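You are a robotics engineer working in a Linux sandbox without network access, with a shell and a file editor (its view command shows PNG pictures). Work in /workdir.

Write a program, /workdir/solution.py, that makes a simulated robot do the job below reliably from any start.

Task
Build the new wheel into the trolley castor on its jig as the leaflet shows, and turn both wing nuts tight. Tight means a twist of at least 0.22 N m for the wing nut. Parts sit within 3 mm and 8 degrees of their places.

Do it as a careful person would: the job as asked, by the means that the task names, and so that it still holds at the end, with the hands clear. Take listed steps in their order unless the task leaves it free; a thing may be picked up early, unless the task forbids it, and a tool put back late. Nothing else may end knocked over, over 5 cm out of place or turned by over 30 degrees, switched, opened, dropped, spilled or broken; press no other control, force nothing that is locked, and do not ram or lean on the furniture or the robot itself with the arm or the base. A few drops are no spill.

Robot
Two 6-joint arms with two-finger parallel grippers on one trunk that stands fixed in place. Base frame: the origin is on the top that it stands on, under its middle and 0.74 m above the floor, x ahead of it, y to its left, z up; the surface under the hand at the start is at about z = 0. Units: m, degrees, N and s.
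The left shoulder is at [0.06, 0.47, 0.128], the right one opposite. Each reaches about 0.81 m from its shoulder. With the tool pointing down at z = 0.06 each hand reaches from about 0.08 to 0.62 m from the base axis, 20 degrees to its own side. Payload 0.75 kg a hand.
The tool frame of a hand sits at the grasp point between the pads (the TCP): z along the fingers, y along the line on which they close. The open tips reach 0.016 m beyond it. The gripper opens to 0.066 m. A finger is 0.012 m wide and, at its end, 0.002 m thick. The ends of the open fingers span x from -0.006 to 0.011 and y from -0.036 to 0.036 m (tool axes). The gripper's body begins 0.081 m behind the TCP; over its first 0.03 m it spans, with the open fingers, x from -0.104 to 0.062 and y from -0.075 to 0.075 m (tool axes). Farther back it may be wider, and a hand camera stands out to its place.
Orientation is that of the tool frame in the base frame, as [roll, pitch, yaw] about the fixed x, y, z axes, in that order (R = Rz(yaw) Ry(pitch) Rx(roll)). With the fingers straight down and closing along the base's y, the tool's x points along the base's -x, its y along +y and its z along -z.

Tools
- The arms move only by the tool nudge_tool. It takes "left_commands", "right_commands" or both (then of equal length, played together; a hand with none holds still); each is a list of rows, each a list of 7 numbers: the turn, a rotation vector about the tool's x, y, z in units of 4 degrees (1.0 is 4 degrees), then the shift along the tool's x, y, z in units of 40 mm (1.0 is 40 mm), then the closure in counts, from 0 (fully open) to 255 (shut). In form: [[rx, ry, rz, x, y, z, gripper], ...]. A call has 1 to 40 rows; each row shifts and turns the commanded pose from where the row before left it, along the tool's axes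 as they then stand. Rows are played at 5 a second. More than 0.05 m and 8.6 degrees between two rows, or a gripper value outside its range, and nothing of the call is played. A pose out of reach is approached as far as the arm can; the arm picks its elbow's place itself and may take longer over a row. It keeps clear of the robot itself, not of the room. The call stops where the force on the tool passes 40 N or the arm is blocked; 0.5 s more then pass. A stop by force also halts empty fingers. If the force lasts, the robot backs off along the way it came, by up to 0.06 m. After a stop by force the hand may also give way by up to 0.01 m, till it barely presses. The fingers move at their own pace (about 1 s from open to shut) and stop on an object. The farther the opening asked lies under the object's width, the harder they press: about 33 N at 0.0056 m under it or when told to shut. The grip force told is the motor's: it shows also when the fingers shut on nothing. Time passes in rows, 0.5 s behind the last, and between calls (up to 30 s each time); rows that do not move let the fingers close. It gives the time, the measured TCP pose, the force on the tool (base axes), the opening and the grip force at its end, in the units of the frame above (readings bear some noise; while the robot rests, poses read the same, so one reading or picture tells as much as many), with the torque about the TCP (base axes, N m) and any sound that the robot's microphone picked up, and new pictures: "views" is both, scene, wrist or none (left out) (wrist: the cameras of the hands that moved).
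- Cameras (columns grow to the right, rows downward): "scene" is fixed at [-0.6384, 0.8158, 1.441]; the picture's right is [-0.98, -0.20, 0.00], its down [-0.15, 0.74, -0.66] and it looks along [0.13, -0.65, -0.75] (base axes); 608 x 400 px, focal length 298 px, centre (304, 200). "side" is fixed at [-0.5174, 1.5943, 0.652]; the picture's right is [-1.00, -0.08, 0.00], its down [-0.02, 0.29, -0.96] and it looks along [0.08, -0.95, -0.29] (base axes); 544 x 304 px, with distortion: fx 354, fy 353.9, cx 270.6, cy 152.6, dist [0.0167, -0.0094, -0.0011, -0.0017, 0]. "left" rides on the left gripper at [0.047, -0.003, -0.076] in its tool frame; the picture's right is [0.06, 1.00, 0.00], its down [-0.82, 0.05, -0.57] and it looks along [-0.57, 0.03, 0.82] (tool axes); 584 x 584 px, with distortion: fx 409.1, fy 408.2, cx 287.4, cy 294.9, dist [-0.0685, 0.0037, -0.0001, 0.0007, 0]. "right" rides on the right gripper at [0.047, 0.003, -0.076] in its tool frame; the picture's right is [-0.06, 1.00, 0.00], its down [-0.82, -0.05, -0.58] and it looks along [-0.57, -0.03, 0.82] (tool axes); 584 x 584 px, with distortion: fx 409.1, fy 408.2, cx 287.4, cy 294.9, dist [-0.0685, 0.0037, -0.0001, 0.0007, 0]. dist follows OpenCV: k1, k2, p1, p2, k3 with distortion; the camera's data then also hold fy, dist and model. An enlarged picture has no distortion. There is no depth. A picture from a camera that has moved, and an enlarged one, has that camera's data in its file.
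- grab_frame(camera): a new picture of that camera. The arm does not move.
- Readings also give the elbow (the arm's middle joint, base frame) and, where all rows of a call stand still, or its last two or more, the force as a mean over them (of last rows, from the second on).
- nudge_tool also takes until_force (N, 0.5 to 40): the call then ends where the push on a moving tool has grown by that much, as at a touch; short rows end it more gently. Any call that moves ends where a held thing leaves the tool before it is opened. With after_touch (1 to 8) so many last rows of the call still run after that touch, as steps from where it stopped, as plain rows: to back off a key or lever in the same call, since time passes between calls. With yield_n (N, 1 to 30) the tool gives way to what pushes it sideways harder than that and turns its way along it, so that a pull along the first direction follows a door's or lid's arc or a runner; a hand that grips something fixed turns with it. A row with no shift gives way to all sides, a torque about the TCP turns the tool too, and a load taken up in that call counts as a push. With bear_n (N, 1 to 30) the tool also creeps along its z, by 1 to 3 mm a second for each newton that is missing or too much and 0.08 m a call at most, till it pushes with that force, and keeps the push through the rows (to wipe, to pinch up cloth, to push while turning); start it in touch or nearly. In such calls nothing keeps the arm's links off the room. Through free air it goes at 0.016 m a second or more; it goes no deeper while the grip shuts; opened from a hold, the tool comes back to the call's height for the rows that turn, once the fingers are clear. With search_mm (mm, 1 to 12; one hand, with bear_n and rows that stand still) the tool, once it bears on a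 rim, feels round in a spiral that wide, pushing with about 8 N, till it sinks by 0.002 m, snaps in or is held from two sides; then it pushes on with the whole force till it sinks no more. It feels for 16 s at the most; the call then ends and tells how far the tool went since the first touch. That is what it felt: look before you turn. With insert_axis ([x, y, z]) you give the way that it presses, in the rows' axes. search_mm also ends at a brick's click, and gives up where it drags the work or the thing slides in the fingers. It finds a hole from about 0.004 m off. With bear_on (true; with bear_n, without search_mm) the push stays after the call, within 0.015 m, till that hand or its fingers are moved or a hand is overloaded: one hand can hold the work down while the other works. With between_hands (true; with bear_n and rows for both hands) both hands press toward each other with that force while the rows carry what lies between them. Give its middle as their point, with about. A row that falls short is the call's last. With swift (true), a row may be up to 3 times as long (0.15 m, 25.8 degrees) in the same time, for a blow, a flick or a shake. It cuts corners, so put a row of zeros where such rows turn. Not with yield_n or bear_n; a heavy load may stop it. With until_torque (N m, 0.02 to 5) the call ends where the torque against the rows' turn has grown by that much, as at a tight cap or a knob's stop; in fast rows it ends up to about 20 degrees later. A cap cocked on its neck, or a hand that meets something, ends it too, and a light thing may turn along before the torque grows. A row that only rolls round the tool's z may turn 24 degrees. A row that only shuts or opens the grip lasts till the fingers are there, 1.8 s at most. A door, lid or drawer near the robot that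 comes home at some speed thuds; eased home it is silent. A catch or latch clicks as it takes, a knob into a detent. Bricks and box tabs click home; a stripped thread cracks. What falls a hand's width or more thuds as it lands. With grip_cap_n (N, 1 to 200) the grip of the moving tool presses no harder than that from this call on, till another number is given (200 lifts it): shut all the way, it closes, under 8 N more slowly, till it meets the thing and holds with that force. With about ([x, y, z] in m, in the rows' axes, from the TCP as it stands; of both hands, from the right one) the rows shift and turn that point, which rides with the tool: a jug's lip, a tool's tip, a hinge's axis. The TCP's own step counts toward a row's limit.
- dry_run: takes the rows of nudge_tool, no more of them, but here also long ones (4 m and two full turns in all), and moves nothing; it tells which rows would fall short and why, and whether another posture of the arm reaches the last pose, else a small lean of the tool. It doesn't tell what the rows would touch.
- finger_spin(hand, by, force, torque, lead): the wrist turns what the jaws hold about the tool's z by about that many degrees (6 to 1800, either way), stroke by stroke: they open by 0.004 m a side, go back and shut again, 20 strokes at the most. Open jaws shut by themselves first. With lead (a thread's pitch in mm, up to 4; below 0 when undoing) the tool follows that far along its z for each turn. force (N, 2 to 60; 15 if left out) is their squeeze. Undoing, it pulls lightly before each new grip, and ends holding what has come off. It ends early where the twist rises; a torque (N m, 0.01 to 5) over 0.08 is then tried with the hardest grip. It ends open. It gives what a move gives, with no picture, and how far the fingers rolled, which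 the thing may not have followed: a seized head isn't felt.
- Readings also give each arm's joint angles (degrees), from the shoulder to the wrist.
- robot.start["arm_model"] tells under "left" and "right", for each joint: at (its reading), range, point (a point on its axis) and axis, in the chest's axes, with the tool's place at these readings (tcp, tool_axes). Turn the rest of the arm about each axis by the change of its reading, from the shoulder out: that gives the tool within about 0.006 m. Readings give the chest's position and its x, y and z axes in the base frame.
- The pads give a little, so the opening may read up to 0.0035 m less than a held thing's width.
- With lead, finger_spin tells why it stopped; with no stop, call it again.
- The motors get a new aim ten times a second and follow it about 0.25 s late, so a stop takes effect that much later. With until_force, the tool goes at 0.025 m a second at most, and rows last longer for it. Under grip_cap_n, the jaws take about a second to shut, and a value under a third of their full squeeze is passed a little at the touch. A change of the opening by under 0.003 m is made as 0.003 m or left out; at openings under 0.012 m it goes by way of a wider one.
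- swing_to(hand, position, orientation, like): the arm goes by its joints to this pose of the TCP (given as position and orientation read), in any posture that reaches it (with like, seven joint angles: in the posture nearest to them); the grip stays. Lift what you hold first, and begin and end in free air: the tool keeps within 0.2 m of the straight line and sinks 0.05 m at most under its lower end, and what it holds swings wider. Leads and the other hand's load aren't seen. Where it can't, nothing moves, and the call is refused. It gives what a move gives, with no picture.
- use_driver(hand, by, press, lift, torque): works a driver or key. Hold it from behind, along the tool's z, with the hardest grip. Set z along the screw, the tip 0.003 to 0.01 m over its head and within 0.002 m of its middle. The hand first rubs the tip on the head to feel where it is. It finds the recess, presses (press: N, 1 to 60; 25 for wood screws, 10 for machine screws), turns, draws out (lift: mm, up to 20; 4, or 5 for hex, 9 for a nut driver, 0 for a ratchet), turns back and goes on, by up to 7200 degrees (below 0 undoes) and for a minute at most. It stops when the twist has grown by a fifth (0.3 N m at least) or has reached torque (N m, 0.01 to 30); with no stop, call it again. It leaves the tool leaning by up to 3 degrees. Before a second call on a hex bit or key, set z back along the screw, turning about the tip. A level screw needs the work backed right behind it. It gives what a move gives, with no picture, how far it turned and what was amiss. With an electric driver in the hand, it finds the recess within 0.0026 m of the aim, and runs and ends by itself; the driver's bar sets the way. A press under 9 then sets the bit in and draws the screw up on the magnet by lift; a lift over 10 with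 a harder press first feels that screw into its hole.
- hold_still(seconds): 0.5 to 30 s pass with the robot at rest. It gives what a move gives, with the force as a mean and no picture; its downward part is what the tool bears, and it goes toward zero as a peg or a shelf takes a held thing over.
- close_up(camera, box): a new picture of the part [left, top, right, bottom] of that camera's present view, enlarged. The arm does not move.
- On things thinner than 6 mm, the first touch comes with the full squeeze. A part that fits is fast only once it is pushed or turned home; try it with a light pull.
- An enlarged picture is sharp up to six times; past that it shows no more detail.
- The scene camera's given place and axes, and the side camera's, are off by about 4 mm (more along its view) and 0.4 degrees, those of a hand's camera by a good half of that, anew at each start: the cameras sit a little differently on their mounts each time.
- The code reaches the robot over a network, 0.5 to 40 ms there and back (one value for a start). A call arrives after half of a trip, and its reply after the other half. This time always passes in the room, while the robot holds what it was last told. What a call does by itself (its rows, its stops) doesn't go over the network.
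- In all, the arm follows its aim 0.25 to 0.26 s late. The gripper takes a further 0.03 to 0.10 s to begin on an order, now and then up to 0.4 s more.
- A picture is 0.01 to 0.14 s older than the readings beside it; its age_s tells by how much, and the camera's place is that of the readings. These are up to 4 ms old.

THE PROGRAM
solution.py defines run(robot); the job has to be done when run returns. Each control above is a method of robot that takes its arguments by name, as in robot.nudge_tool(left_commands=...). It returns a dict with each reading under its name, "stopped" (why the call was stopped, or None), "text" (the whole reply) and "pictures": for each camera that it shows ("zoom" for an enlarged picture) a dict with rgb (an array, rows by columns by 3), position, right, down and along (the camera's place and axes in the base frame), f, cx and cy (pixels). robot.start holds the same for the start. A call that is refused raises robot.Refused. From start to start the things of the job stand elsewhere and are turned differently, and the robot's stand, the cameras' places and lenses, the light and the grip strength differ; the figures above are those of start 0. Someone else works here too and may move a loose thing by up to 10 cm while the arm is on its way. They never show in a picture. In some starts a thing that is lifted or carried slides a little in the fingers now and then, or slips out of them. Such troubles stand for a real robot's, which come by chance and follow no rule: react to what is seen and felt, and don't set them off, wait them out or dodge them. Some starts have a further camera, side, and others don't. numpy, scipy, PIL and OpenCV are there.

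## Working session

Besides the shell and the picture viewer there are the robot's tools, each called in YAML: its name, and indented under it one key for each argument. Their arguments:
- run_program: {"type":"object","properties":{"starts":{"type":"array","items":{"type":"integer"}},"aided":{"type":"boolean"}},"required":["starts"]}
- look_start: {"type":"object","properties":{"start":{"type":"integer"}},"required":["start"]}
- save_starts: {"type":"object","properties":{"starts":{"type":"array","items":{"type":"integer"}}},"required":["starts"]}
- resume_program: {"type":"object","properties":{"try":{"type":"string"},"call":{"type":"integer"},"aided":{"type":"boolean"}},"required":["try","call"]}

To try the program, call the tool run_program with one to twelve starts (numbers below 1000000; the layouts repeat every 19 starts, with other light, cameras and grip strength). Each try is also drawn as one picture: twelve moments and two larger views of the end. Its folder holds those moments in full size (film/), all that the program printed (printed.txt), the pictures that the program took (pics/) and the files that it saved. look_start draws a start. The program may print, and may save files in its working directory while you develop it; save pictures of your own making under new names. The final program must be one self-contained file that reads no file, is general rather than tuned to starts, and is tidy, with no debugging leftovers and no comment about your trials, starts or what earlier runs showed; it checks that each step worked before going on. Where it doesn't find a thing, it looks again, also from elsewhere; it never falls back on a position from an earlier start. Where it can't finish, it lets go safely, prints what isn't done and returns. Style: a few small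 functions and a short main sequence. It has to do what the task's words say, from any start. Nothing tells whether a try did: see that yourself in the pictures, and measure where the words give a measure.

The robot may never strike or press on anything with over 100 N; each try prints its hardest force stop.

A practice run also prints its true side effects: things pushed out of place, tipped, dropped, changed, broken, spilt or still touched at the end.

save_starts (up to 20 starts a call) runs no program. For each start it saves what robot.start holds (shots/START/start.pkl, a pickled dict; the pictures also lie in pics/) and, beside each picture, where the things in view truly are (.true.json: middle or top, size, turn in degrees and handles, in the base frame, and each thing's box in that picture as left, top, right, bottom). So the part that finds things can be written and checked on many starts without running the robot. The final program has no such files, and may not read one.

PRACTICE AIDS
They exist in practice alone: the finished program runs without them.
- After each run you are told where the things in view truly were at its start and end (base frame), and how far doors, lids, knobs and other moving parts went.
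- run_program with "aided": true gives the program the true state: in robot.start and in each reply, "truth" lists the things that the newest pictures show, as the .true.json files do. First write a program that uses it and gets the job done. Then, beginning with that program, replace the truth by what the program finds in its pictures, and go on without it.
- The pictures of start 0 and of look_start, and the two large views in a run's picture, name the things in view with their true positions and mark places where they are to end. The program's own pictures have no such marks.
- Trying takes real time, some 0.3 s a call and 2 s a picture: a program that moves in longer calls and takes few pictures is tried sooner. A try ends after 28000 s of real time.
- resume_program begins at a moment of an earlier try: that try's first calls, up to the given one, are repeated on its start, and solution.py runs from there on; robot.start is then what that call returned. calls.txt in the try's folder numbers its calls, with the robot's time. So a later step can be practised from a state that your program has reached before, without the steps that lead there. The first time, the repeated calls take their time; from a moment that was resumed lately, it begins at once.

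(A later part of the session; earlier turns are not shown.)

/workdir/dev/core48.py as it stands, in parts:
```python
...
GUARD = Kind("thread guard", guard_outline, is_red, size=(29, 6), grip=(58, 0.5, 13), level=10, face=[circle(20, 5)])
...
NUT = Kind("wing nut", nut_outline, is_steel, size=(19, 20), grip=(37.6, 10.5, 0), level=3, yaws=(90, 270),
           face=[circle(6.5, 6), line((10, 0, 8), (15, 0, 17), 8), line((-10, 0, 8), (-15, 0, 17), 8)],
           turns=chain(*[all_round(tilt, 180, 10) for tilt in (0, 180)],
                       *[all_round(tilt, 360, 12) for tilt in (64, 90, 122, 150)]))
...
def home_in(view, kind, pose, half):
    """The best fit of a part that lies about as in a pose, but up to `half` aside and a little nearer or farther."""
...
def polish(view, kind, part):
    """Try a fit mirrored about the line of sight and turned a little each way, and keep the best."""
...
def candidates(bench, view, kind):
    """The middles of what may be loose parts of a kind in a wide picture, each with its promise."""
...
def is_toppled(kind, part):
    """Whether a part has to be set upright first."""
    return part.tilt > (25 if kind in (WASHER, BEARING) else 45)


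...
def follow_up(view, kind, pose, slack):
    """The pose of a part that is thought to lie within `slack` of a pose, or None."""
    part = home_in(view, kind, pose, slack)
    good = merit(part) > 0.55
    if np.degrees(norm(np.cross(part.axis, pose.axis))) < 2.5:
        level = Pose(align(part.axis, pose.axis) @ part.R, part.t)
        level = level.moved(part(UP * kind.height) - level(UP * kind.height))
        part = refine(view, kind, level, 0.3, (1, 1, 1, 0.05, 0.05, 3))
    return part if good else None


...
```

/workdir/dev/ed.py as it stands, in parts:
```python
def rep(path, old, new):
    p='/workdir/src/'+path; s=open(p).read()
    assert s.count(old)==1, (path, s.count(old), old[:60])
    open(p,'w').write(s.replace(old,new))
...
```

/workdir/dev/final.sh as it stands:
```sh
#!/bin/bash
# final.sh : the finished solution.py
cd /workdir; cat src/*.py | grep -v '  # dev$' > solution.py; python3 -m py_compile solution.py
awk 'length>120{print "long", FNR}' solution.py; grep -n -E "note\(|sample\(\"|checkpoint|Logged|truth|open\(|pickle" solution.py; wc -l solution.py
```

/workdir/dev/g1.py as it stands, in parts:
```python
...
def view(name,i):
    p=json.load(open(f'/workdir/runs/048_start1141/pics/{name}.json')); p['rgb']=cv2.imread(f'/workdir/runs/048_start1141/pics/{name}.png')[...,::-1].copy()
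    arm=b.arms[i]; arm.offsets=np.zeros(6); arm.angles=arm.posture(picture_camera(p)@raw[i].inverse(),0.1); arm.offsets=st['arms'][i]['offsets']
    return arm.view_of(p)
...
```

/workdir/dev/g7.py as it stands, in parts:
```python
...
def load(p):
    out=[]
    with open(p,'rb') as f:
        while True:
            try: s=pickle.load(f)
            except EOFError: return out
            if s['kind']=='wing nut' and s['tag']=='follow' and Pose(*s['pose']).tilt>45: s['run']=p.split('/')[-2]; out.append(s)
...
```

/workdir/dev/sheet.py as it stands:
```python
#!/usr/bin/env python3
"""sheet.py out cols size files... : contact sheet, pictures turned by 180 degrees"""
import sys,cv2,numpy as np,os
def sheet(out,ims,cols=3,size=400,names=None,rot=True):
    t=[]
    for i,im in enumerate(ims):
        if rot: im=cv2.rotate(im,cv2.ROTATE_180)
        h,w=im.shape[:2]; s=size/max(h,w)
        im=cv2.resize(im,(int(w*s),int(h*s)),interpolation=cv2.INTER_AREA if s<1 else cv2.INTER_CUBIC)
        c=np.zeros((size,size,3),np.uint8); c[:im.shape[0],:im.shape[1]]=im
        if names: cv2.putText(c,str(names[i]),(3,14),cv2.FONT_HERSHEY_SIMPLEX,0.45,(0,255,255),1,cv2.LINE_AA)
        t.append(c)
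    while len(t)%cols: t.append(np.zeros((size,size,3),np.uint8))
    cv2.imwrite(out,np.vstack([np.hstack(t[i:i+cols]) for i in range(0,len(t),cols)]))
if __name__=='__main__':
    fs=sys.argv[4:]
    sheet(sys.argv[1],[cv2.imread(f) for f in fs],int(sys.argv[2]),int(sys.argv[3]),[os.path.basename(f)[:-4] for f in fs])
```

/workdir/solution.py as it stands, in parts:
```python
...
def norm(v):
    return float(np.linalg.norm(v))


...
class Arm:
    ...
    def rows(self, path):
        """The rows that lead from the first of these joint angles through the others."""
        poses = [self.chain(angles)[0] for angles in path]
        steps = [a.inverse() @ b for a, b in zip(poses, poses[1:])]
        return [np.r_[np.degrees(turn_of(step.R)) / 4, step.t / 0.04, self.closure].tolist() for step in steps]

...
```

View /workdir/pics/g7.png

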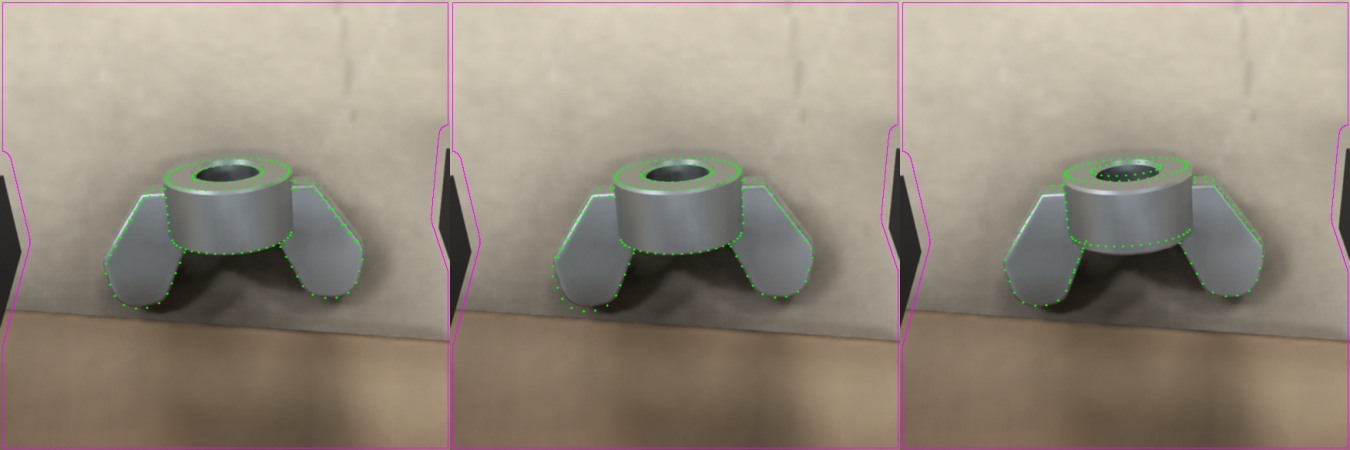

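```bash
cd /workdir && python3 - <<'E'
import sys; sys.path.insert(0,'dev')
from ed import *
rep('70_handle.py','''    part = home_in(view, kind, pose, slack)
    good =''','''    part = home_in(view, kind, pose, slack)
    if kind is NUT and is_toppled(kind, pose):
        part = polish(view, kind, part)
    good =''')
E
dev/build.sh; dev/final.sh; cp solution.py final_054.py; diff final_048.py final_054.py | grep -c '^[<>]'; python3 -c "import solution; print('imports')"
cd dev && cat > g8.py <<'E'
# wide pictures: do printed guards on the leaflet give new false candidates, or does anything raise?
from g1 import *
import core48 as O, glob
n=0
for f in sorted(glob.glob('/workdir/runs/048_start1141/pics/*_[lr]*.png'),key=lambda f:int(f.split('/')[-1].split('_')[0]))[2:90]:
    name=f.split('/')[-1][:-4]; i=int('right' in name)
    try: v=view(name,i)
    except Exception: continue
    n+=1; a=O.candidates(b,v,O.GUARD); c=candidates(b,v,GUARD)
    if len(a)!=len(c): print(name,[(round(s,2),(p*1e3).round().tolist()) for s,p in a],[(round(s,2),(p*1e3).round().tolist()) for s,p in c])
print(n)
E
python3 g8.py
```

```text
1867 solution.py
32
imports
078_right [] [(0.72, [300.0, -20.0, 50.0])]
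089_left [(0.76, [237.0, 161.0, 19.0])] [(0.76, [237.0, 161.0, 19.0]), (0.99, [300.0, -21.0, 47.0])]
88
```

run_program:
  starts: [1901,1903,1904,1906,1907,1908,1909,1910,1911,1912,1916,1917]

```text
start 1901: the program ran to its end; ended at 1007 s after 789 calls; force stops 0; side effects: none; picture: runs/054_start1901/film.png
truly, at the start (base frame, m): castor fork middle [0.253, -0.038, 0.041], turned -153.0 degrees; thread guard middle [0.229, 0.251, 0.019], turned 92.0 degrees; thread guard middle [0.233, 0.161, 0.019], turned 92.0 degrees; ball bearing middle [0.324, 0.145, 0.02], turned 92.0 degrees; new trolley wheel middle [0.301, -0.245, 0.027], turned 89.0 degrees; fork side plate middle [0.295, -0.365, 0.026], turned -1.0 degrees; castor leaflet middle [0.502, -0.028, 0.133], turned -91.0 degrees; wheel board middle [0.271, -0.3, 0.01], turned -91.0 degrees; hub parts board middle [0.276, 0.208, 0.01], turned -88.0 degrees
truly, at the end (base frame, m): castor fork middle [0.253, -0.037, 0.041], turned -153.0 degrees; thread guard middle [0.306, -0.01, 0.059], turned -45.0 degrees; thread guard middle [0.306, -0.01, 0.027], turned -4.0 degrees; ball bearing middle [0.306, -0.01, 0.053], turned -17.0 degrees; ball bearing middle [0.306, -0.01, 0.033], turned 136.0 degrees; brass spacer middle [0.306, -0.01, 0.043], turned 5.0 degrees; new trolley wheel middle [0.306, -0.01, 0.043], turned 71.0 degrees; fork side plate middle [0.277, -0.024, 0.069], turned -154.0 degrees; flat washer middle [0.244, -0.042, 0.067], turned 79.0 degrees; flat washer middle [0.306, -0.01, 0.066], turned 84.0 degrees; wing nut middle [0.244, -0.042, 0.078], turned -66.0 degrees; wing nut middle [0.306, -0.01, 0.077], turned 147.0 degrees; wheel board middle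 [0.27, -0.301, 0.01], turned -90.0 degrees; hub parts board middle [0.276, 0.208, 0.01], turned -88.0 degrees
The castor is built and both wing nuts are tight.

start 1903: the program ran to its end; ended at 1121 s after 843 calls; force stops 0; side effects: none; picture: runs/054_start1903/film.png
truly, at the start (base frame, m): castor fork middle [0.275, 0.05, 0.041], turned 40.0 degrees; thread guard middle [0.239, 0.342, 0.019], turned 100.0 degrees; thread guard middle [0.255, 0.254, 0.019], turned 100.0 degrees; ball bearing middle [0.324, 0.378, 0.02], turned 100.0 degrees; ball bearing middle [0.347, 0.25, 0.02], turned 100.0 degrees; brass spacer middle [0.366, 0.366, 0.014], turned -78.0 degrees; new trolley wheel middle [0.305, -0.162, 0.027], turned 89.0 degrees; fork side plate middle [0.298, -0.282, 0.026], turned -1.0 degrees; wheel board middle [0.274, -0.217, 0.01], turned -91.0 degrees; castor leaflet middle [0.504, 0.054, 0.133], turned -91.0 degrees; hub parts board middle [0.291, 0.306, 0.01], turned -80.0 degrees
truly, at the end (base frame, m): castor fork middle [0.275, 0.05, 0.041], turned 40.0 degrees; thread guard middle [0.229, 0.012, 0.059], turned -23.0 degrees; thread guard middle [0.229, 0.012, 0.027], turned -11.0 degrees; new trolley wheel middle [0.229, 0.011, 0.043], turned 84.0 degrees; fork side plate middle [0.254, 0.033, 0.069], turned 39.0 degrees; flat washer middle [0.228, 0.012, 0.066], turned 18.0 degrees; flat washer middle [0.283, 0.056, 0.067], turned 18.0 degrees; wing nut middle [0.283, 0.057, 0.078], turned -24.0 degrees; wing nut middle [0.229, 0.012, 0.077], turned 159.0 degrees; hub parts board middle [0.291, 0.306, 0.01], turned -80.0 degrees; wheel board middle [0.274, -0.217, 0.01], turned -91.0 degrees
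Trying again: the left arm was stopped in row 20 (left hand): the held thing left the tool; the commanded pose is now the measured one
The castor is built and both wing nuts are tight.

start 1904: the program ran to its end; ended at 1278 s after 930 calls; force stops 0; side effects: none; picture: runs/054_start1904/film.png
truly, at the start (base frame, m): castor fork middle [0.241, 0.092, 0.041], turned -150.0 degrees; thread guard middle [0.211, 0.37, 0.019], turned 91.0 degrees; thread guard middle [0.214, 0.28, 0.019], turned 91.0 degrees; ball bearing middle [0.301, 0.392, 0.02], turned 91.0 degrees; ball bearing middle [0.304, 0.262, 0.02], turned 91.0 degrees; new trolley wheel middle [0.303, -0.138, 0.027], turned 91.0 degrees; fork side plate middle [0.301, -0.258, 0.026], turned 1.0 degrees; flat washer middle [0.212, -0.1, 0.017], turned 91.0 degrees; flat washer middle [0.214, -0.155, 0.017], turned 91.0 degrees; castor leaflet middle [0.491, 0.173, 0.133], turned -86.0 degrees; hub parts board middle [0.257, 0.326, 0.01], turned -89.0 degrees; wheel board middle [0.275, -0.193, 0.01], turned -89.0 degrees
truly, at the end (base frame, m): castor fork middle [0.241, 0.093, 0.041], turned -149.0 degrees; thread guard middle [0.292, 0.123, 0.059], turned 167.0 degrees; new trolley wheel middle [0.292, 0.123, 0.043], turned -28.0 degrees; fork side plate middle [0.264, 0.107, 0.069], turned -149.0 degrees; flat washer middle [0.232, 0.088, 0.067], turned 164.0 degrees; flat washer middle [0.292, 0.123, 0.066], turned 88.0 degrees; wing nut middle [0.232, 0.088, 0.078], turned 158.0 degrees; wing nut middle [0.292, 0.123, 0.077], turned -151.0 degrees; hub parts board middle [0.256, 0.327, 0.01], turned -89.0 degrees; wheel board middle [0.274, -0.194,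 0.01], turned -88.0 degrees; castor leaflet middle [0.491, 0.173, 0.133], turned -86.0 degrees
The castor is built and both wing nuts are tight.

start 1906: the program ran to its end; ended at 1263 s after 978 calls; force stops 0; side effects: none; picture: runs/054_start1906/film.png
truly, at the start (base frame, m): castor fork middle [0.224, 0.156, 0.041], turned -175.0 degrees; thread guard middle [0.217, 0.362, 0.019], turned 94.0 degrees; thread guard middle [0.223, 0.272, 0.019], turned 94.0 degrees; ball bearing middle [0.305, 0.388, 0.02], turned 94.0 degrees; ball bearing middle [0.314, 0.259, 0.02], turned 94.0 degrees; brass spacer middle [0.35, 0.43, 0.007], turned -27.0 degrees; new trolley wheel middle [0.31, -0.177, 0.025], turned -5.0 degrees; fork side plate middle [0.335, -0.261, 0.026], turned 4.0 degrees; flat washer middle [0.239, -0.107, 0.017], turned 94.0 degrees; flat washer middle [0.243, -0.162, 0.017], turned 94.0 degrees; castor leaflet middle [0.504, 0.015, 0.133], turned -83.0 degrees; hub parts board middle [0.265, 0.32, 0.01], turned -86.0 degrees; wheel board middle [0.305, -0.198, 0.01], turned -86.0 degrees
truly, at the end (base frame, m): castor fork middle [0.224, 0.156, 0.041], turned -175.0 degrees; thread guard middle [0.284, 0.162, 0.059], turned 127.0 degrees; thread guard middle [0.283, 0.162, 0.027], turned 64.0 degrees; new trolley wheel middle [0.284, 0.162, 0.043], turned 1.0 degrees; fork side plate middle [0.252, 0.159, 0.069], turned -175.0 degrees; flat washer middle [0.214, 0.156, 0.067], turned 26.0 degrees; flat washer middle [0.284, 0.162, 0.066], turned 168.0 degrees; wing nut middle [0.214, 0.155, 0.078], turned 169.0 degrees; wing nut middle [0.284, 0.162, 0.077], turned -145.0 degrees; hub parts board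 middle [0.265, 0.321, 0.01], turned -86.0 degrees; wheel board middle [0.305, -0.199, 0.01], turned -86.0 degrees; small bathroom cleaner bottle middle [0.244, 0.514, -0.229], turned -176.0 degrees
The castor is built and both wing nuts are tight.

start 1907: the program ran to its end; ended at 1095 s after 855 calls; force stops 0; side effects: none; picture: runs/054_start1907/film.png
truly, at the start (base frame, m): castor fork middle [0.283, -0.022, 0.041], turned -5.0 degrees; thread guard middle [0.255, 0.337, 0.019], turned 87.0 degrees; thread guard middle [0.251, 0.247, 0.019], turned 87.0 degrees; ball bearing middle [0.346, 0.352, 0.02], turned 87.0 degrees; ball bearing middle [0.34, 0.222, 0.02], turned 87.0 degrees; brass spacer middle [0.378, 0.333, 0.014], turned -27.0 degrees; new trolley wheel middle [0.311, -0.177, 0.027], turned 87.0 degrees; fork side plate middle [0.3, -0.296, 0.026], turned -3.0 degrees; wheel board middle [0.278, -0.23, 0.01], turned -93.0 degrees; castor leaflet middle [0.519, 0.055, 0.133], turned -92.0 degrees; hub parts board middle [0.298, 0.289, 0.01], turned -93.0 degrees
truly, at the end (base frame, m): castor fork middle [0.283, -0.022, 0.041], turned -6.0 degrees; thread guard middle [0.223, -0.016, 0.059], turned 114.0 degrees; thread guard middle [0.223, -0.016, 0.027], turned 37.0 degrees; ball bearing middle [0.223, -0.016, 0.052], turned -129.0 degrees; brass spacer middle [0.223, -0.016, 0.043], turned 47.0 degrees; new trolley wheel middle [0.223, -0.016, 0.043], turned 53.0 degrees; fork side plate middle [0.255, -0.02, 0.069], turned -6.0 degrees; flat washer middle [0.293, -0.023, 0.067], turned 38.0 degrees; wing nut middle [0.293, -0.023, 0.078], turned -81.0 degrees; hub parts board middle [0.297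, 0.291, 0.01], turned -93.0 degrees; wheel board middle [0.277, -0.231, 0.01], turned -93.0 degrees
The castor is built and both wing nuts are tight.

start 1908: the program ran to its end; ended at 1028 s after 824 calls; force stops 0; side effects: none; picture: runs/054_start1908/film.png
truly, at the start (base frame, m): castor fork middle [0.227, 0.049, 0.041], turned -23.0 degrees; thread guard middle [0.18, 0.34, 0.019], turned 93.0 degrees; thread guard middle [0.185, 0.25, 0.019], turned 93.0 degrees; ball bearing middle [0.269, 0.365, 0.02], turned 93.0 degrees; ball bearing middle [0.276, 0.235, 0.02], turned 93.0 degrees; brass spacer middle [0.314, 0.26, 0.014], turned 134.0 degrees; new trolley wheel middle [0.29, -0.165, 0.027], turned 93.0 degrees; fork side plate middle [0.292, -0.285, 0.026], turned 3.0 degrees; flat washer middle [0.198, -0.13, 0.017], turned 93.0 degrees; flat washer middle [0.201, -0.185, 0.017], turned 93.0 degrees; wing nut middle [0.118, -0.184, 0.01], turned -173.0 degrees; castor leaflet middle [0.476, 0.056, 0.133], turned -86.0 degrees; hub parts board middle [0.228, 0.297, 0.01], turned -87.0 degrees; wheel board middle [0.263, -0.221, 0.01], turned -87.0 degrees
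truly, at the end (base frame, m): castor fork middle [0.227, 0.049, 0.041], turned -23.0 degrees; thread guard middle [0.172, 0.073, 0.059], turned 55.0 degrees; thread guard middle [0.172, 0.073, 0.027], turned 87.0 degrees; new trolley wheel middle [0.172, 0.073, 0.043], turned -172.0 degrees; fork side plate middle [0.202, 0.06, 0.069], turned -23.0 degrees; flat washer middle [0.236, 0.045, 0.067], turned 177.0 degrees; flat washer middle [0.172, 0.073, 0.066], turned 177.0 degrees; wing nut middle [0.172, 0.072, 0.077], turned -143.0 degrees; wing nut middle [0.236, 0.045, 0.078], turned -102.0 degrees; hub parts board middle [0.228, 0.298, 0.01], turned -87.0 degrees; wheel board middle [0.263, -0.222, 0.01], turned -87.0 degrees; small bathroom cleaner bottle middle [0.209, 0.492, -0.229], turned -177.0 degrees; castor leaflet middle [0.476, 0.056, 0.133], turned -86.0 degrees
The castor is built and both wing nuts are tight.

start 1909: the program ran to its end; ended at 1081 s after 835 calls; force stops 0; side effects: none; picture: runs/054_start1909/film.png
truly, at the start (base frame, m): castor fork middle [0.228, -0.007, 0.041], turned -86.0 degrees; thread guard middle [0.189, 0.271, 0.019], turned 95.0 degrees; thread guard middle [0.197, 0.182, 0.019], turned 95.0 degrees; ball bearing middle [0.288, 0.17, 0.02], turned 95.0 degrees; brass spacer middle [0.321, 0.23, 0.014], turned -168.0 degrees; new trolley wheel middle [0.309, -0.217, 0.027], turned 94.0 degrees; fork side plate middle [0.312, -0.337, 0.026], turned 4.0 degrees; castor leaflet middle [0.485, 0.01, 0.133], turned -89.0 degrees; wheel board middle [0.283, -0.274, 0.01], turned -86.0 degrees; hub parts board middle [0.238, 0.23, 0.01], turned -85.0 degrees
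truly, at the end (base frame, m): castor fork middle [0.228, -0.007, 0.041], turned -86.0 degrees; thread guard middle [0.223, 0.053, 0.027], turned 66.0 degrees; thread guard middle [0.224, 0.052, 0.059], turned 54.0 degrees; ball bearing middle [0.224, 0.052, 0.052], turned 82.0 degrees; new trolley wheel middle [0.223, 0.052, 0.043], turned 114.0 degrees; fork side plate middle [0.227, 0.02, 0.069], turned -86.0 degrees; flat washer middle [0.228, -0.017, 0.067], turned 114.0 degrees; flat washer middle [0.224, 0.053, 0.066], turned 116.0 degrees; wing nut middle [0.224, 0.053, 0.077], turned -161.0 degrees; wing nut middle [0.229, -0.017, 0.078], turned -60.0 degrees; wheel board middle [0.283, -0.274, 0.01], turned -86.0 degrees; hub parts board middle [0.238, 0.231, 0.01], turned -85.0 degrees
The castor is built and both wing nuts are tight.

start 1910: the program ran to its end; ended at 1441 s after 1083 calls; force stops 0; side effects: none; picture: runs/054_start1910/film.png
truly, at the start (base frame, m): castor fork middle [0.237, -0.085, 0.041], turned -177.0 degrees; thread guard middle [0.198, 0.283, 0.019], turned 97.0 degrees; thread guard middle [0.208, 0.193, 0.019], turned 97.0 degrees; ball bearing middle [0.3, 0.184, 0.02], turned 97.0 degrees; brass spacer middle [0.324, 0.252, 0.014], turned -148.0 degrees; new trolley wheel middle [0.315, -0.216, 0.027], turned 94.0 degrees; fork side plate middle [0.319, -0.336, 0.026], turned 4.0 degrees; castor leaflet middle [0.502, 0.032, 0.133], turned -86.0 degrees; wheel board middle [0.289, -0.273, 0.01], turned -86.0 degrees; hub parts board middle [0.248, 0.243, 0.01], turned -83.0 degrees
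truly, at the end (base frame, m): castor fork middle [0.237, -0.085, 0.041], turned -177.0 degrees; thread guard middle [0.297, -0.082, 0.059], turned 84.0 degrees; thread guard middle [0.297, -0.082, 0.027], turned 49.0 degrees; new trolley wheel middle [0.297, -0.082, 0.043], turned 6.0 degrees; fork side plate middle [0.264, -0.083, 0.069], turned -177.0 degrees; flat washer middle [0.227, -0.085, 0.067], turned -18.0 degrees; flat washer middle [0.297, -0.081, 0.066], turned 111.0 degrees; wing nut middle [0.227, -0.085, 0.078], turned 104.0 degrees; wing nut middle [0.297, -0.082, 0.077], turned -27.0 degrees; wheel board middle [0.289, -0.273, 0.01], turned -86.0 degrees; hub parts board middle [0.248, 0.243, 0.01], turned -83.0 degrees
The castor is built and both wing nuts are tight.

start 1911: the program ran to its end; ended at 1020 s after 842 calls; force stops 0; side effects: none; picture: runs/054_start1911/film.png
truly, at the start (base frame, m): castor fork middle [0.212, 0.023, 0.041], turned 1.0 degrees; thread guard middle [0.201, 0.361, 0.019], turned 85.0 degrees; thread guard middle [0.193, 0.271, 0.019], turned 85.0 degrees; ball bearing middle [0.293, 0.372, 0.02], turned 85.0 degrees; new trolley wheel middle [0.218, -0.168, 0.026], turned 126.0 degrees; fork side plate middle [0.216, -0.274, 0.026], turned -5.0 degrees; castor leaflet middle [0.453, 0.058, 0.133], turned -94.0 degrees; hub parts board middle [0.242, 0.312, 0.01], turned -95.0 degrees; wheel board middle [0.197, -0.207, 0.01], turned -95.0 degrees
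truly, at the end (base frame, m): castor fork middle [0.212, 0.023, 0.041], turned 1.0 degrees; thread guard middle [0.152, 0.021, 0.027], turned 53.0 degrees; thread guard middle [0.152, 0.022, 0.059], turned 104.0 degrees; new trolley wheel middle [0.153, 0.022, 0.043], turned 98.0 degrees; fork side plate middle [0.185, 0.023, 0.069], turned 1.0 degrees; flat washer middle [0.222, 0.023, 0.067], turned 43.0 degrees; flat washer middle [0.152, 0.022, 0.066], turned -38.0 degrees; wing nut middle [0.222, 0.023, 0.078], turned -64.0 degrees; wing nut middle [0.152, 0.022, 0.077], turned 136.0 degrees; hub parts board middle [0.241, 0.312, 0.01], turned -95.0 degrees; wheel board middle [0.197, -0.207, 0.01], turned -95.0 degrees; castor leaflet middle [0.453, 0.058, 0.133], turned -94.0 degrees
The castor is built and both wing nuts are tight.

start 1912: the program ran to its end; ended at 1337 s after 993 calls; force stops 0; side effects: none; picture: runs/054_start1912/film.png
truly, at the start (base frame, m): castor fork middle [0.238, 0.106, 0.041], turned -170.0 degrees; thread guard middle [0.252, 0.352, 0.019], turned 87.0 degrees; thread guard middle [0.248, 0.263, 0.019], turned 87.0 degrees; ball bearing middle [0.343, 0.368, 0.02], turned 87.0 degrees; ball bearing middle [0.337, 0.238, 0.02], turned 87.0 degrees; brass spacer middle [0.308, 0.387, 0.014], turned -10.0 degrees; new trolley wheel middle [0.293, -0.171, 0.026], turned -157.0 degrees; fork side plate middle [0.3, -0.286, 0.026], turned -2.0 degrees; wing nut middle [0.177, -0.24, 0.01], turned -114.0 degrees; wing nut middle [0.137, -0.326, 0.01], turned 67.0 degrees; wheel board middle [0.277, -0.22, 0.01], turned -92.0 degrees; castor leaflet middle [0.51, 0.0, 0.133], turned -95.0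 degrees; hub parts board middle [0.295, 0.305, 0.01], turned -93.0 degrees
truly, at the end (base frame, m): castor fork middle [0.238, 0.106, 0.041], turned -170.0 degrees; thread guard middle [0.297, 0.117, 0.059], turned 144.0 degrees; thread guard middle [0.297, 0.116, 0.027], turned 142.0 degrees; new trolley wheel middle [0.297, 0.116, 0.043], turned -40.0 degrees; fork side plate middle [0.264, 0.111, 0.069], turned -171.0 degrees; flat washer middle [0.297, 0.117, 0.066], turned 108.0 degrees; flat washer middle [0.227, 0.105, 0.067], turned 173.0 degrees; wing nut middle [0.297, 0.116, 0.077], turned -140.0 degrees; wing nut middle [0.228, 0.105, 0.078], turned -24.0 degrees; hub parts board middle [0.294, 0.306, 0.01], turned -93.0 degrees; wheel board middle [0.277, -0.22, 0.01], turned -92.0 degrees
Trying again: the side plate is no longer where it was
The castor is built and both wing nuts are tight.

start 1916: the program ran to its end; ended at 1114 s after 876 calls; force stops 0; side effects: none; picture: runs/054_start1916/film.png
truly, at the start (base frame, m): castor fork middle [0.267, -0.001, 0.041], turned -15.0 degrees; thread guard middle [0.229, 0.336, 0.019], turned 91.0 degrees; thread guard middle [0.23, 0.246, 0.019], turned 91.0 degrees; ball bearing middle [0.319, 0.357, 0.02], turned 91.0 degrees; ball bearing middle [0.32, 0.227, 0.02], turned 91.0 degrees; brass spacer middle [0.378, 0.298, 0.007], turned -88.0 degrees; new trolley wheel middle [0.314, -0.173, 0.027], turned 91.0 degrees; fork side plate middle [0.31, -0.293, 0.026], turned 1.0 degrees; wing nut middle [0.172, -0.224, 0.01], turned 170.0 degrees; wing nut middle [0.152, -0.351, 0.01], turned 117.0 degrees; castor leaflet middle [0.515, 0.061, 0.133], turned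 -89.0 degrees; wheel board middle [0.284, -0.228, 0.01], turned -89.0 degrees; hub parts board middle [0.275, 0.292, 0.01], turned -89.0 degrees
truly, at the end (base frame, m): castor fork middle [0.267, -0.002, 0.041], turned -16.0 degrees; thread guard middle [0.209, 0.015, 0.027], turned 34.0 degrees; thread guard middle [0.209, 0.015, 0.059], turned 103.0 degrees; ball bearing middle [0.209, 0.014, 0.033], turned -145.0 degrees; ball bearing middle [0.209, 0.014, 0.052], turned -138.0 degrees; new trolley wheel middle [0.209, 0.014, 0.043], turned 29.0 degrees; fork side plate middle [0.241, 0.006, 0.069], turned -16.0 degrees; flat washer middle [0.277, -0.005, 0.067], turned -38.0 degrees; flat washer middle [0.209, 0.015, 0.066], turned 109.0 degrees; wing nut middle [0.209, 0.014, 0.077], turned 164.0 degrees; wing nut middle [0.277, -0.004, 0.078], turned 102.0 degrees; hub parts board middle [0.274, 0.292, 0.01], turned -90.0 degrees; wheel board middle [0.283, -0.23, 0.01], turned -89.0 degrees
The castor is built and both wing nuts are tight.

start 1917: the program ran to its end; ended at 1138 s after 904 calls; force stops 0; side effects: none; picture: runs/054_start1917/film.png
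truly, at the start (base frame, m): castor fork middle [0.152, 0.046, 0.041], turned 83.0 degrees; thread guard middle [0.171, 0.324, 0.019], turned 91.0 degrees; thread guard middle [0.172, 0.234, 0.019], turned 91.0 degrees; ball bearing middle [0.261, 0.345, 0.02], turned 91.0 degrees; ball bearing middle [0.262, 0.215, 0.02], turned 91.0 degrees; brass spacer middle [0.312, 0.294, 0.007], turned -92.0 degrees; new trolley wheel middle [0.256, -0.185, 0.027], turned 91.0 degrees; fork side plate middle [0.252, -0.305, 0.026], turned 1.0 degrees; wing nut middle [0.095, -0.207, 0.01], turned -153.0 degrees; castor leaflet middle [0.458, 0.022, 0.133], turned -89.0 degrees; wheel board middle [0.227, -0.24, 0.01], turned -89.0 degrees; hub parts board middle [0.216, 0.28, 0.01], turned -89.0 degrees
truly, at the end (base frame, m): castor fork middle [0.152, 0.046, 0.041], turned 83.0 degrees; thread guard middle [0.144, -0.013, 0.059], turned -38.0 degrees; thread guard middle [0.144, -0.013, 0.027], turned 36.0 degrees; new trolley wheel middle [0.145, -0.014, 0.043], turned 68.0 degrees; fork side plate middle [0.148, 0.019, 0.069], turned 83.0 degrees; flat washer middle [0.153, 0.056, 0.067], turned 88.0 degrees; flat washer middle [0.145, -0.013, 0.066], turned 73.0 degrees; wing nut middle [0.153, 0.056, 0.078], turned 94.0 degrees; wing nut middle [0.144, -0.013, 0.077], turned 113.0 degrees; hub parts board middle [0.214, 0.281, 0.01], turned -89.0 degrees; wheel board middle [0.227, -0.24, 0.01], turned -89.0 degrees; castor leaflet middle [0.458, 0.022, 0.133], turned -89.0 degrees
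The castor is built and both wing nuts are tight.
```

```bash
cd /workdir; cmp solution.py final_054.py && echo same
python3 - <<'E'
import glob,cv2,numpy as np,json,re
runs=sorted(glob.glob('runs/054_start*'))
axle={1901:(.306,-.01),1903:(.229,.012),1904:(.292,.123),1906:(.284,.162),1907:(.223,-.016),1908:(.172,.073),1909:(.224,.052),1910:(.297,-.082),1911:(.152,.022),1912:(.297,.116),1916:(.209,.014),1917:(.144,-.013)}
num=lambda f:int(f.split('/')[-1].split('_')[0])
def tile(f,t,s):
    im=cv2.resize(cv2.imread(f),(s,s),interpolation=cv2.INTER_AREA); cv2.putText(im,t,(3,14),0,0.45,(0,255,255),1); return im
last=[];rows=[]
for r in runs:
    n=int(r[-4:]); Z=sorted(glob.glob(r+'/pics/*_zoom.png'),key=num)
    last.append(tile(Z[-1],str(n),400))
    keep=[]
    for f in Z:
        p=json.load(open(f[:-3]+'json')); c=np.array(p['position'])
        d=np.linalg.norm(c[:2]-axle[n])
        if d<0.075 and c[2]>0.168: keep.append(f)
    rows.append((n,keep))
cv2.imwrite('pics/end054.png',np.vstack([np.hstack(last[i:i+4]) for i in (0,4,8)]))
for k,part in enumerate((rows[:6],rows[6:])):
    cv2.imwrite(f'pics/stack054_{k}.png',np.vstack([np.hstack([tile(f,f'{n} {num(f)}',150) for f in (keep+keep[-1:]*13)[:13]]) for n,keep in part]))
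E
```

```text
same
```

View /workdir/pics/end054.png

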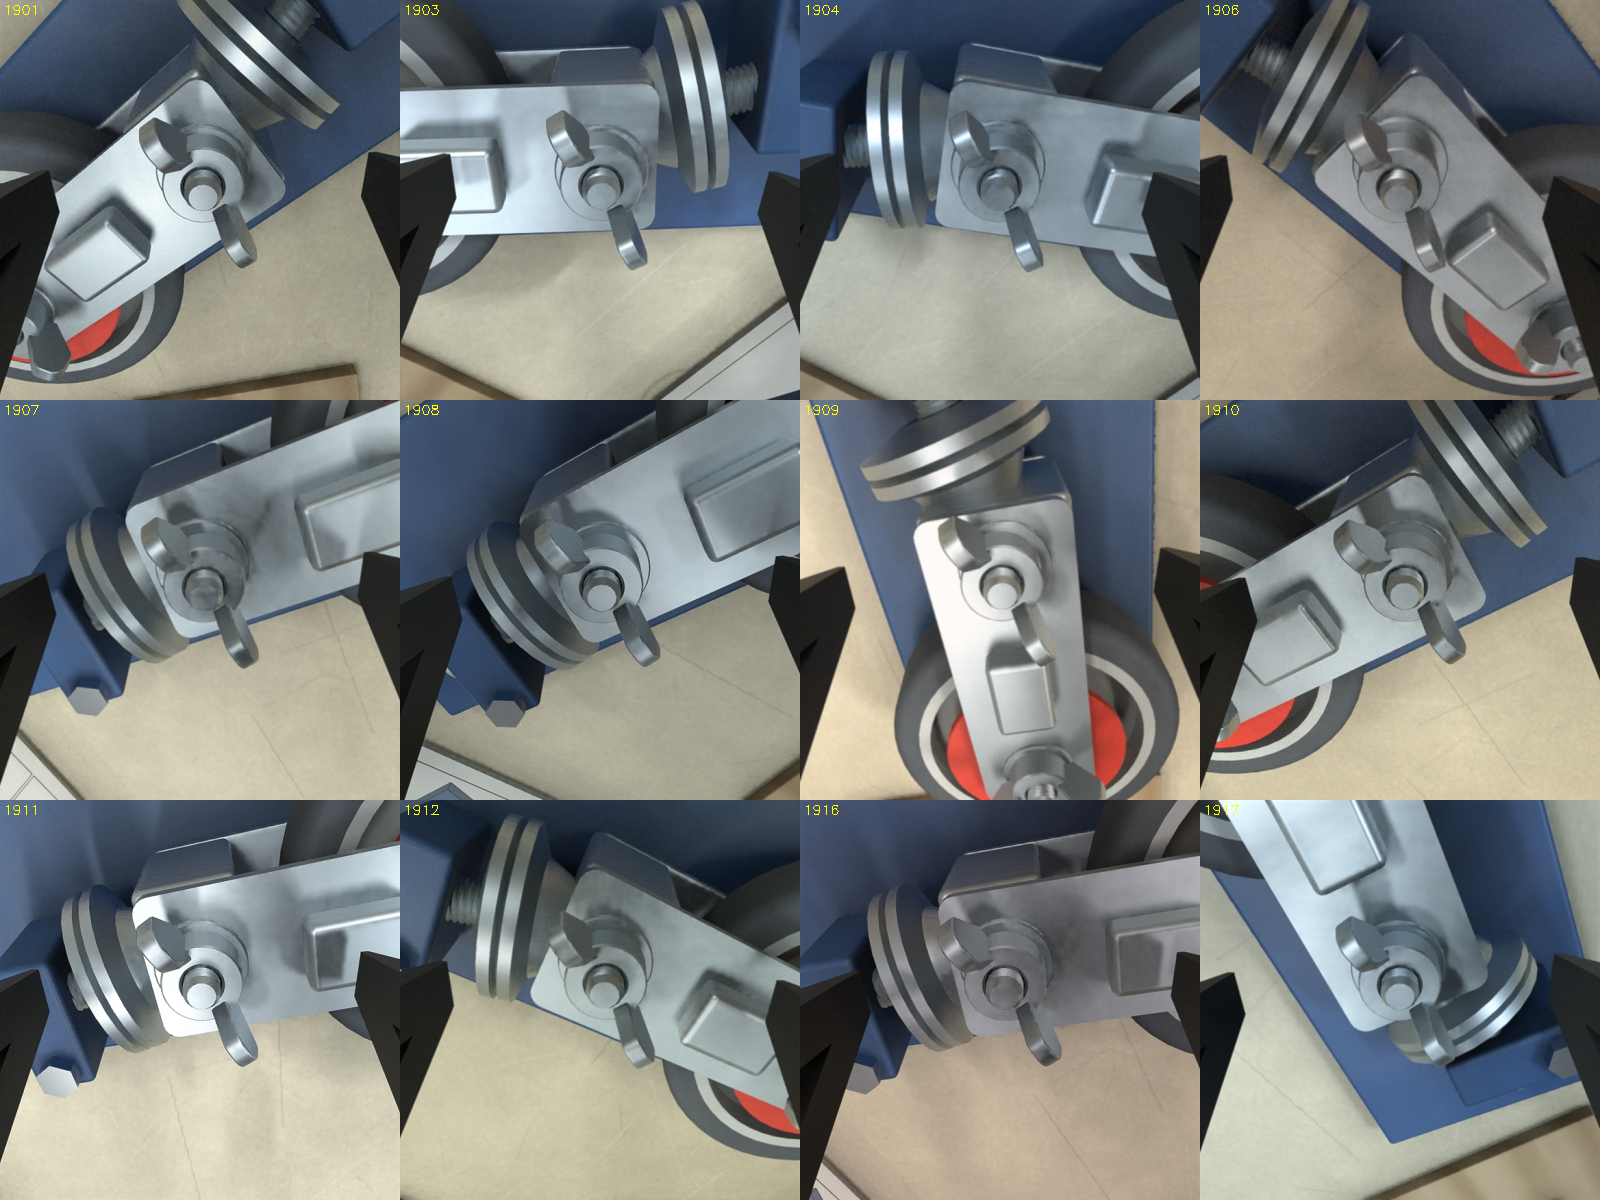

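View /workdir/pics/stack054_0.png

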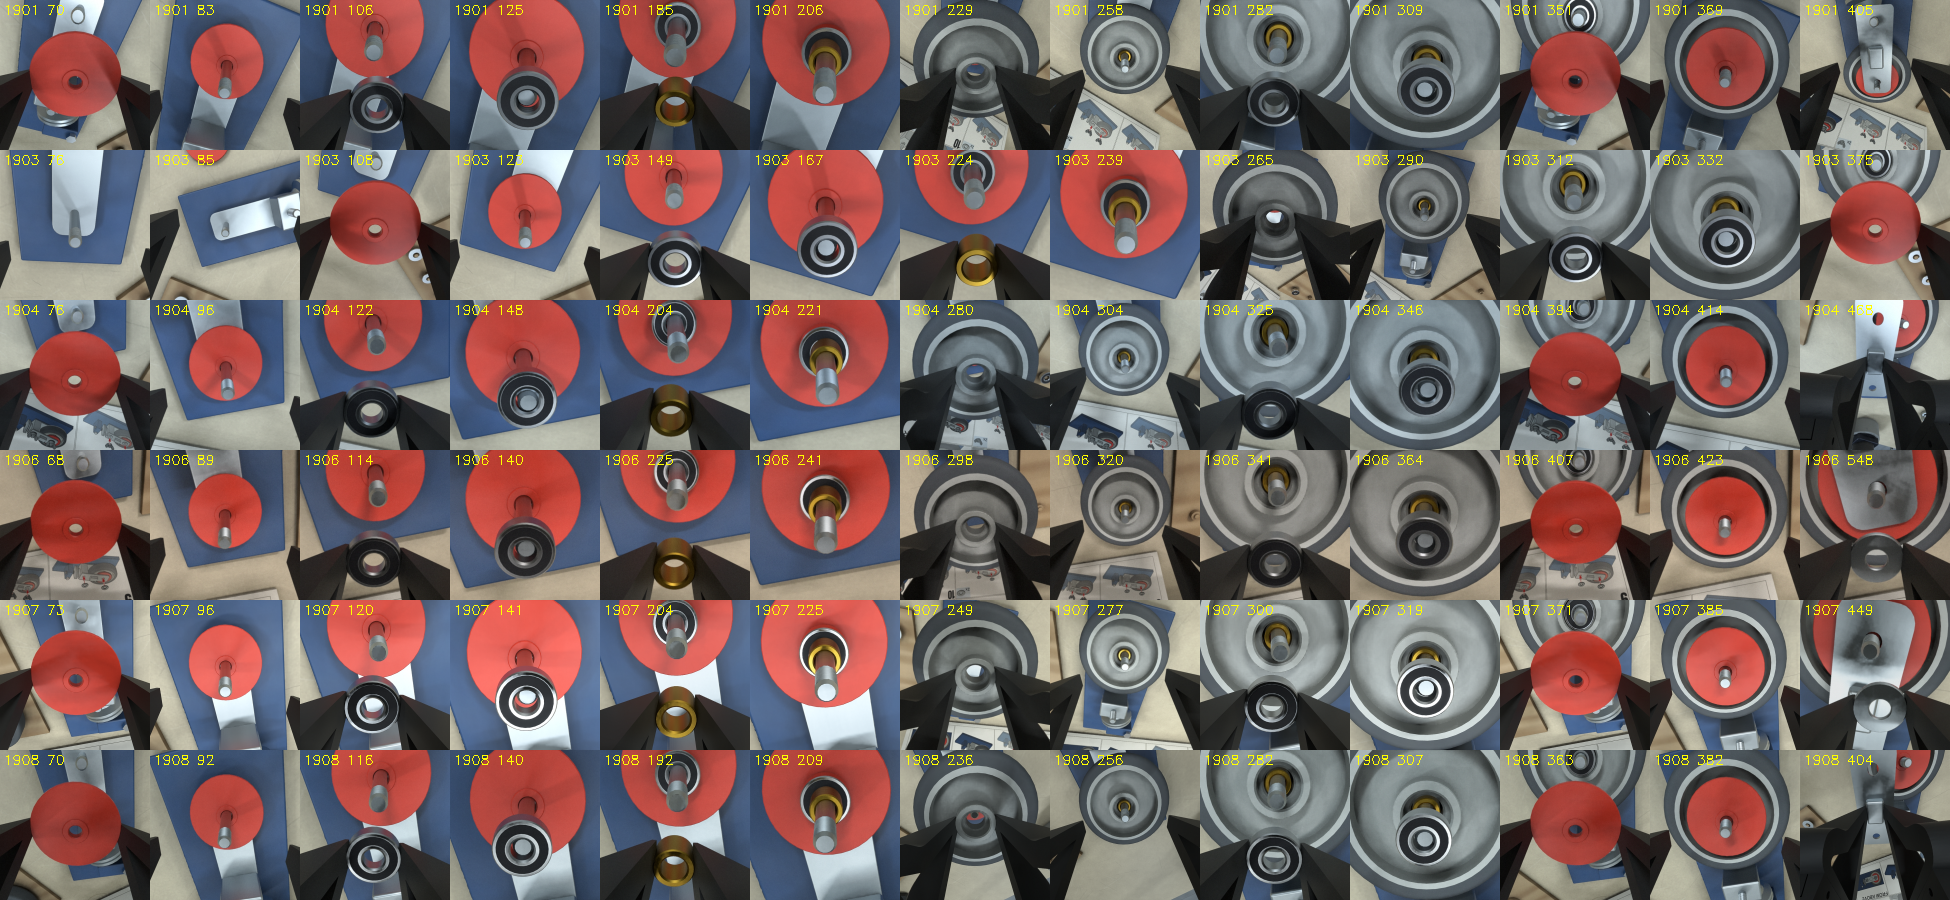

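View /workdir/pics/stack054_1.png

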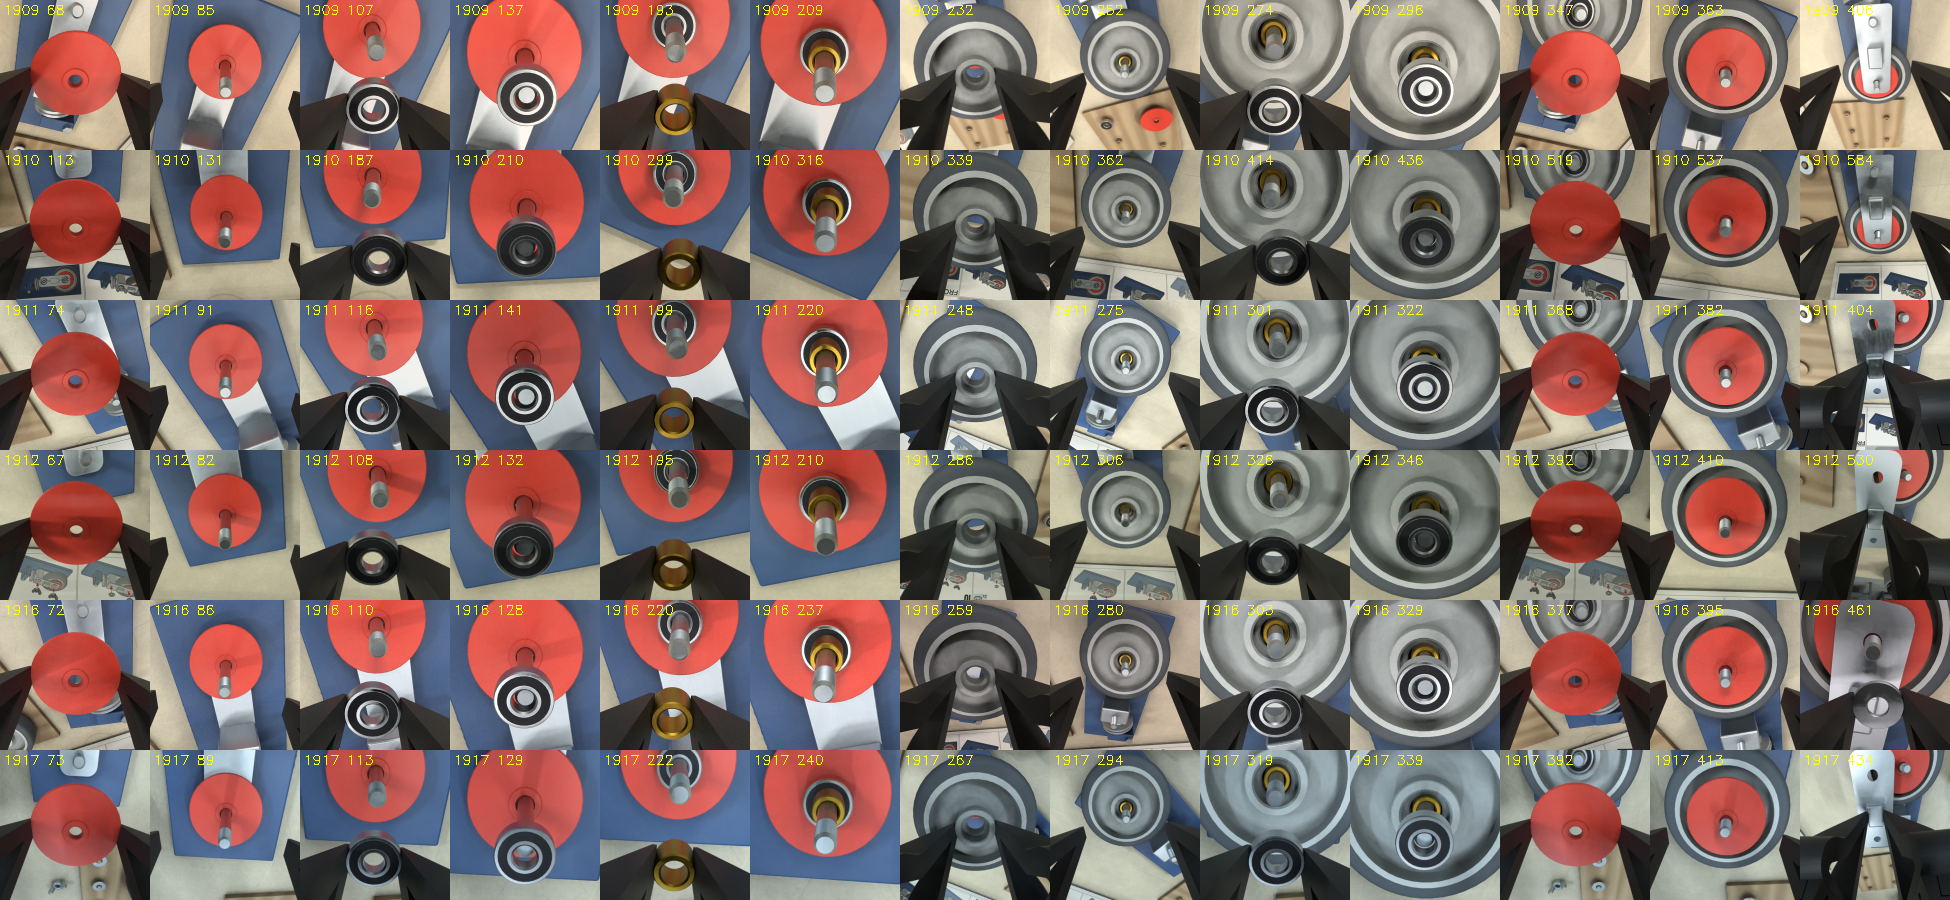

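View /workdir/runs/054_start1907/film.png

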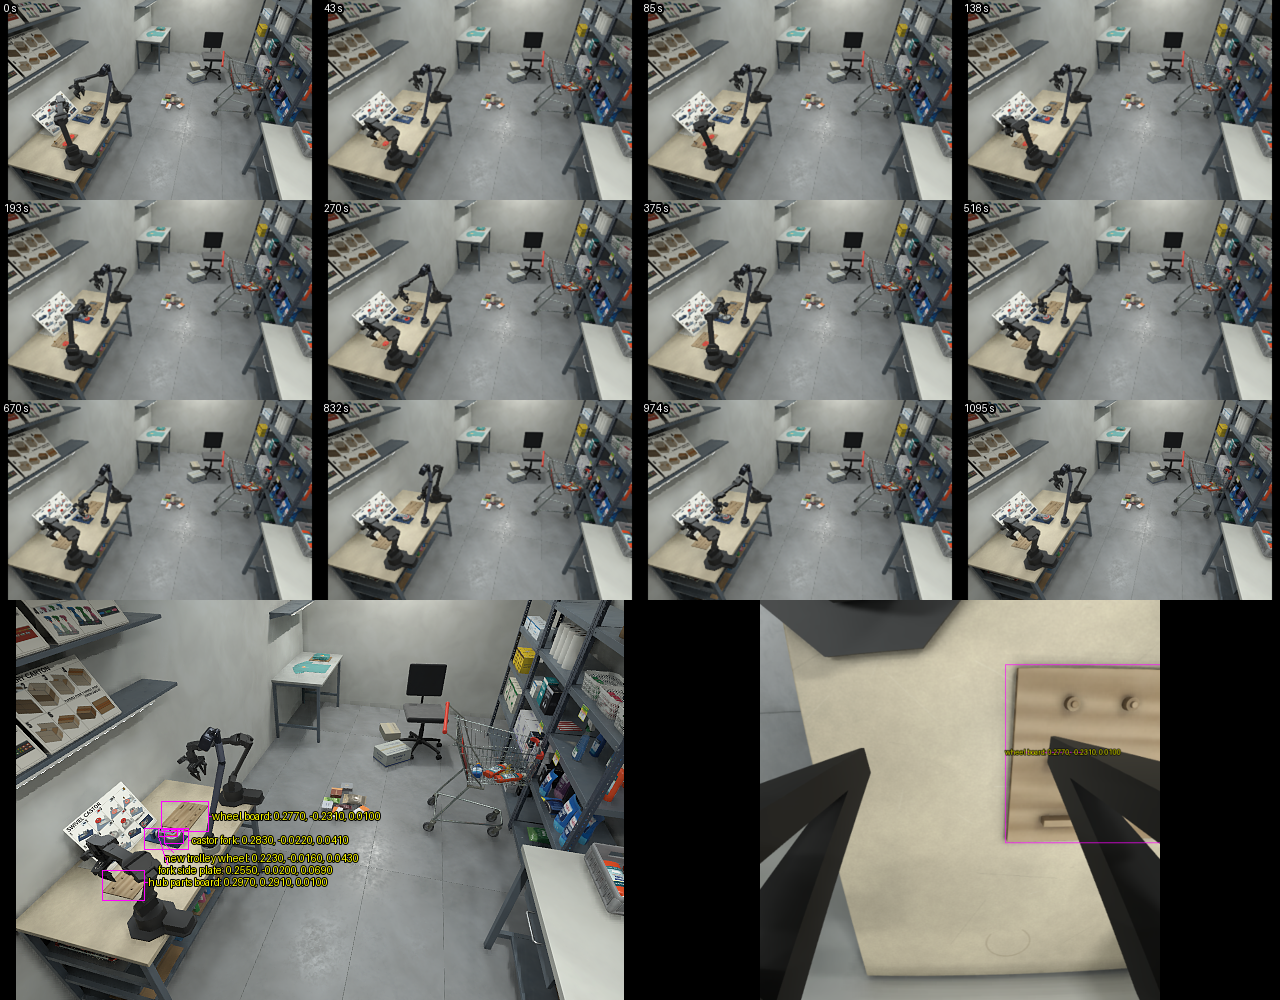

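```bash
cd /workdir && P=runs/054_start1907/pics; python3 dev/sheet.py pics/a.png 5 340 $(ls $P/*.png | sed 's/.*\///' | sort -n | tail -15 | sed "s|^|$P/|"); cmp solution.py final_054.py && echo "solution.py is the tested build"; grep -n -i -E "open\(|pickle|truth|# dev|note\(|imwrite|sleep" solution.py; grep -n "^import\|^from" solution.py
```

```text
solution.py is the tested build
1:from itertools import chain, product
3:import cv2
4:import numpy as np
5:from scipy.optimize import least_squares
6:from scipy.spatial.transform import Rotation
```

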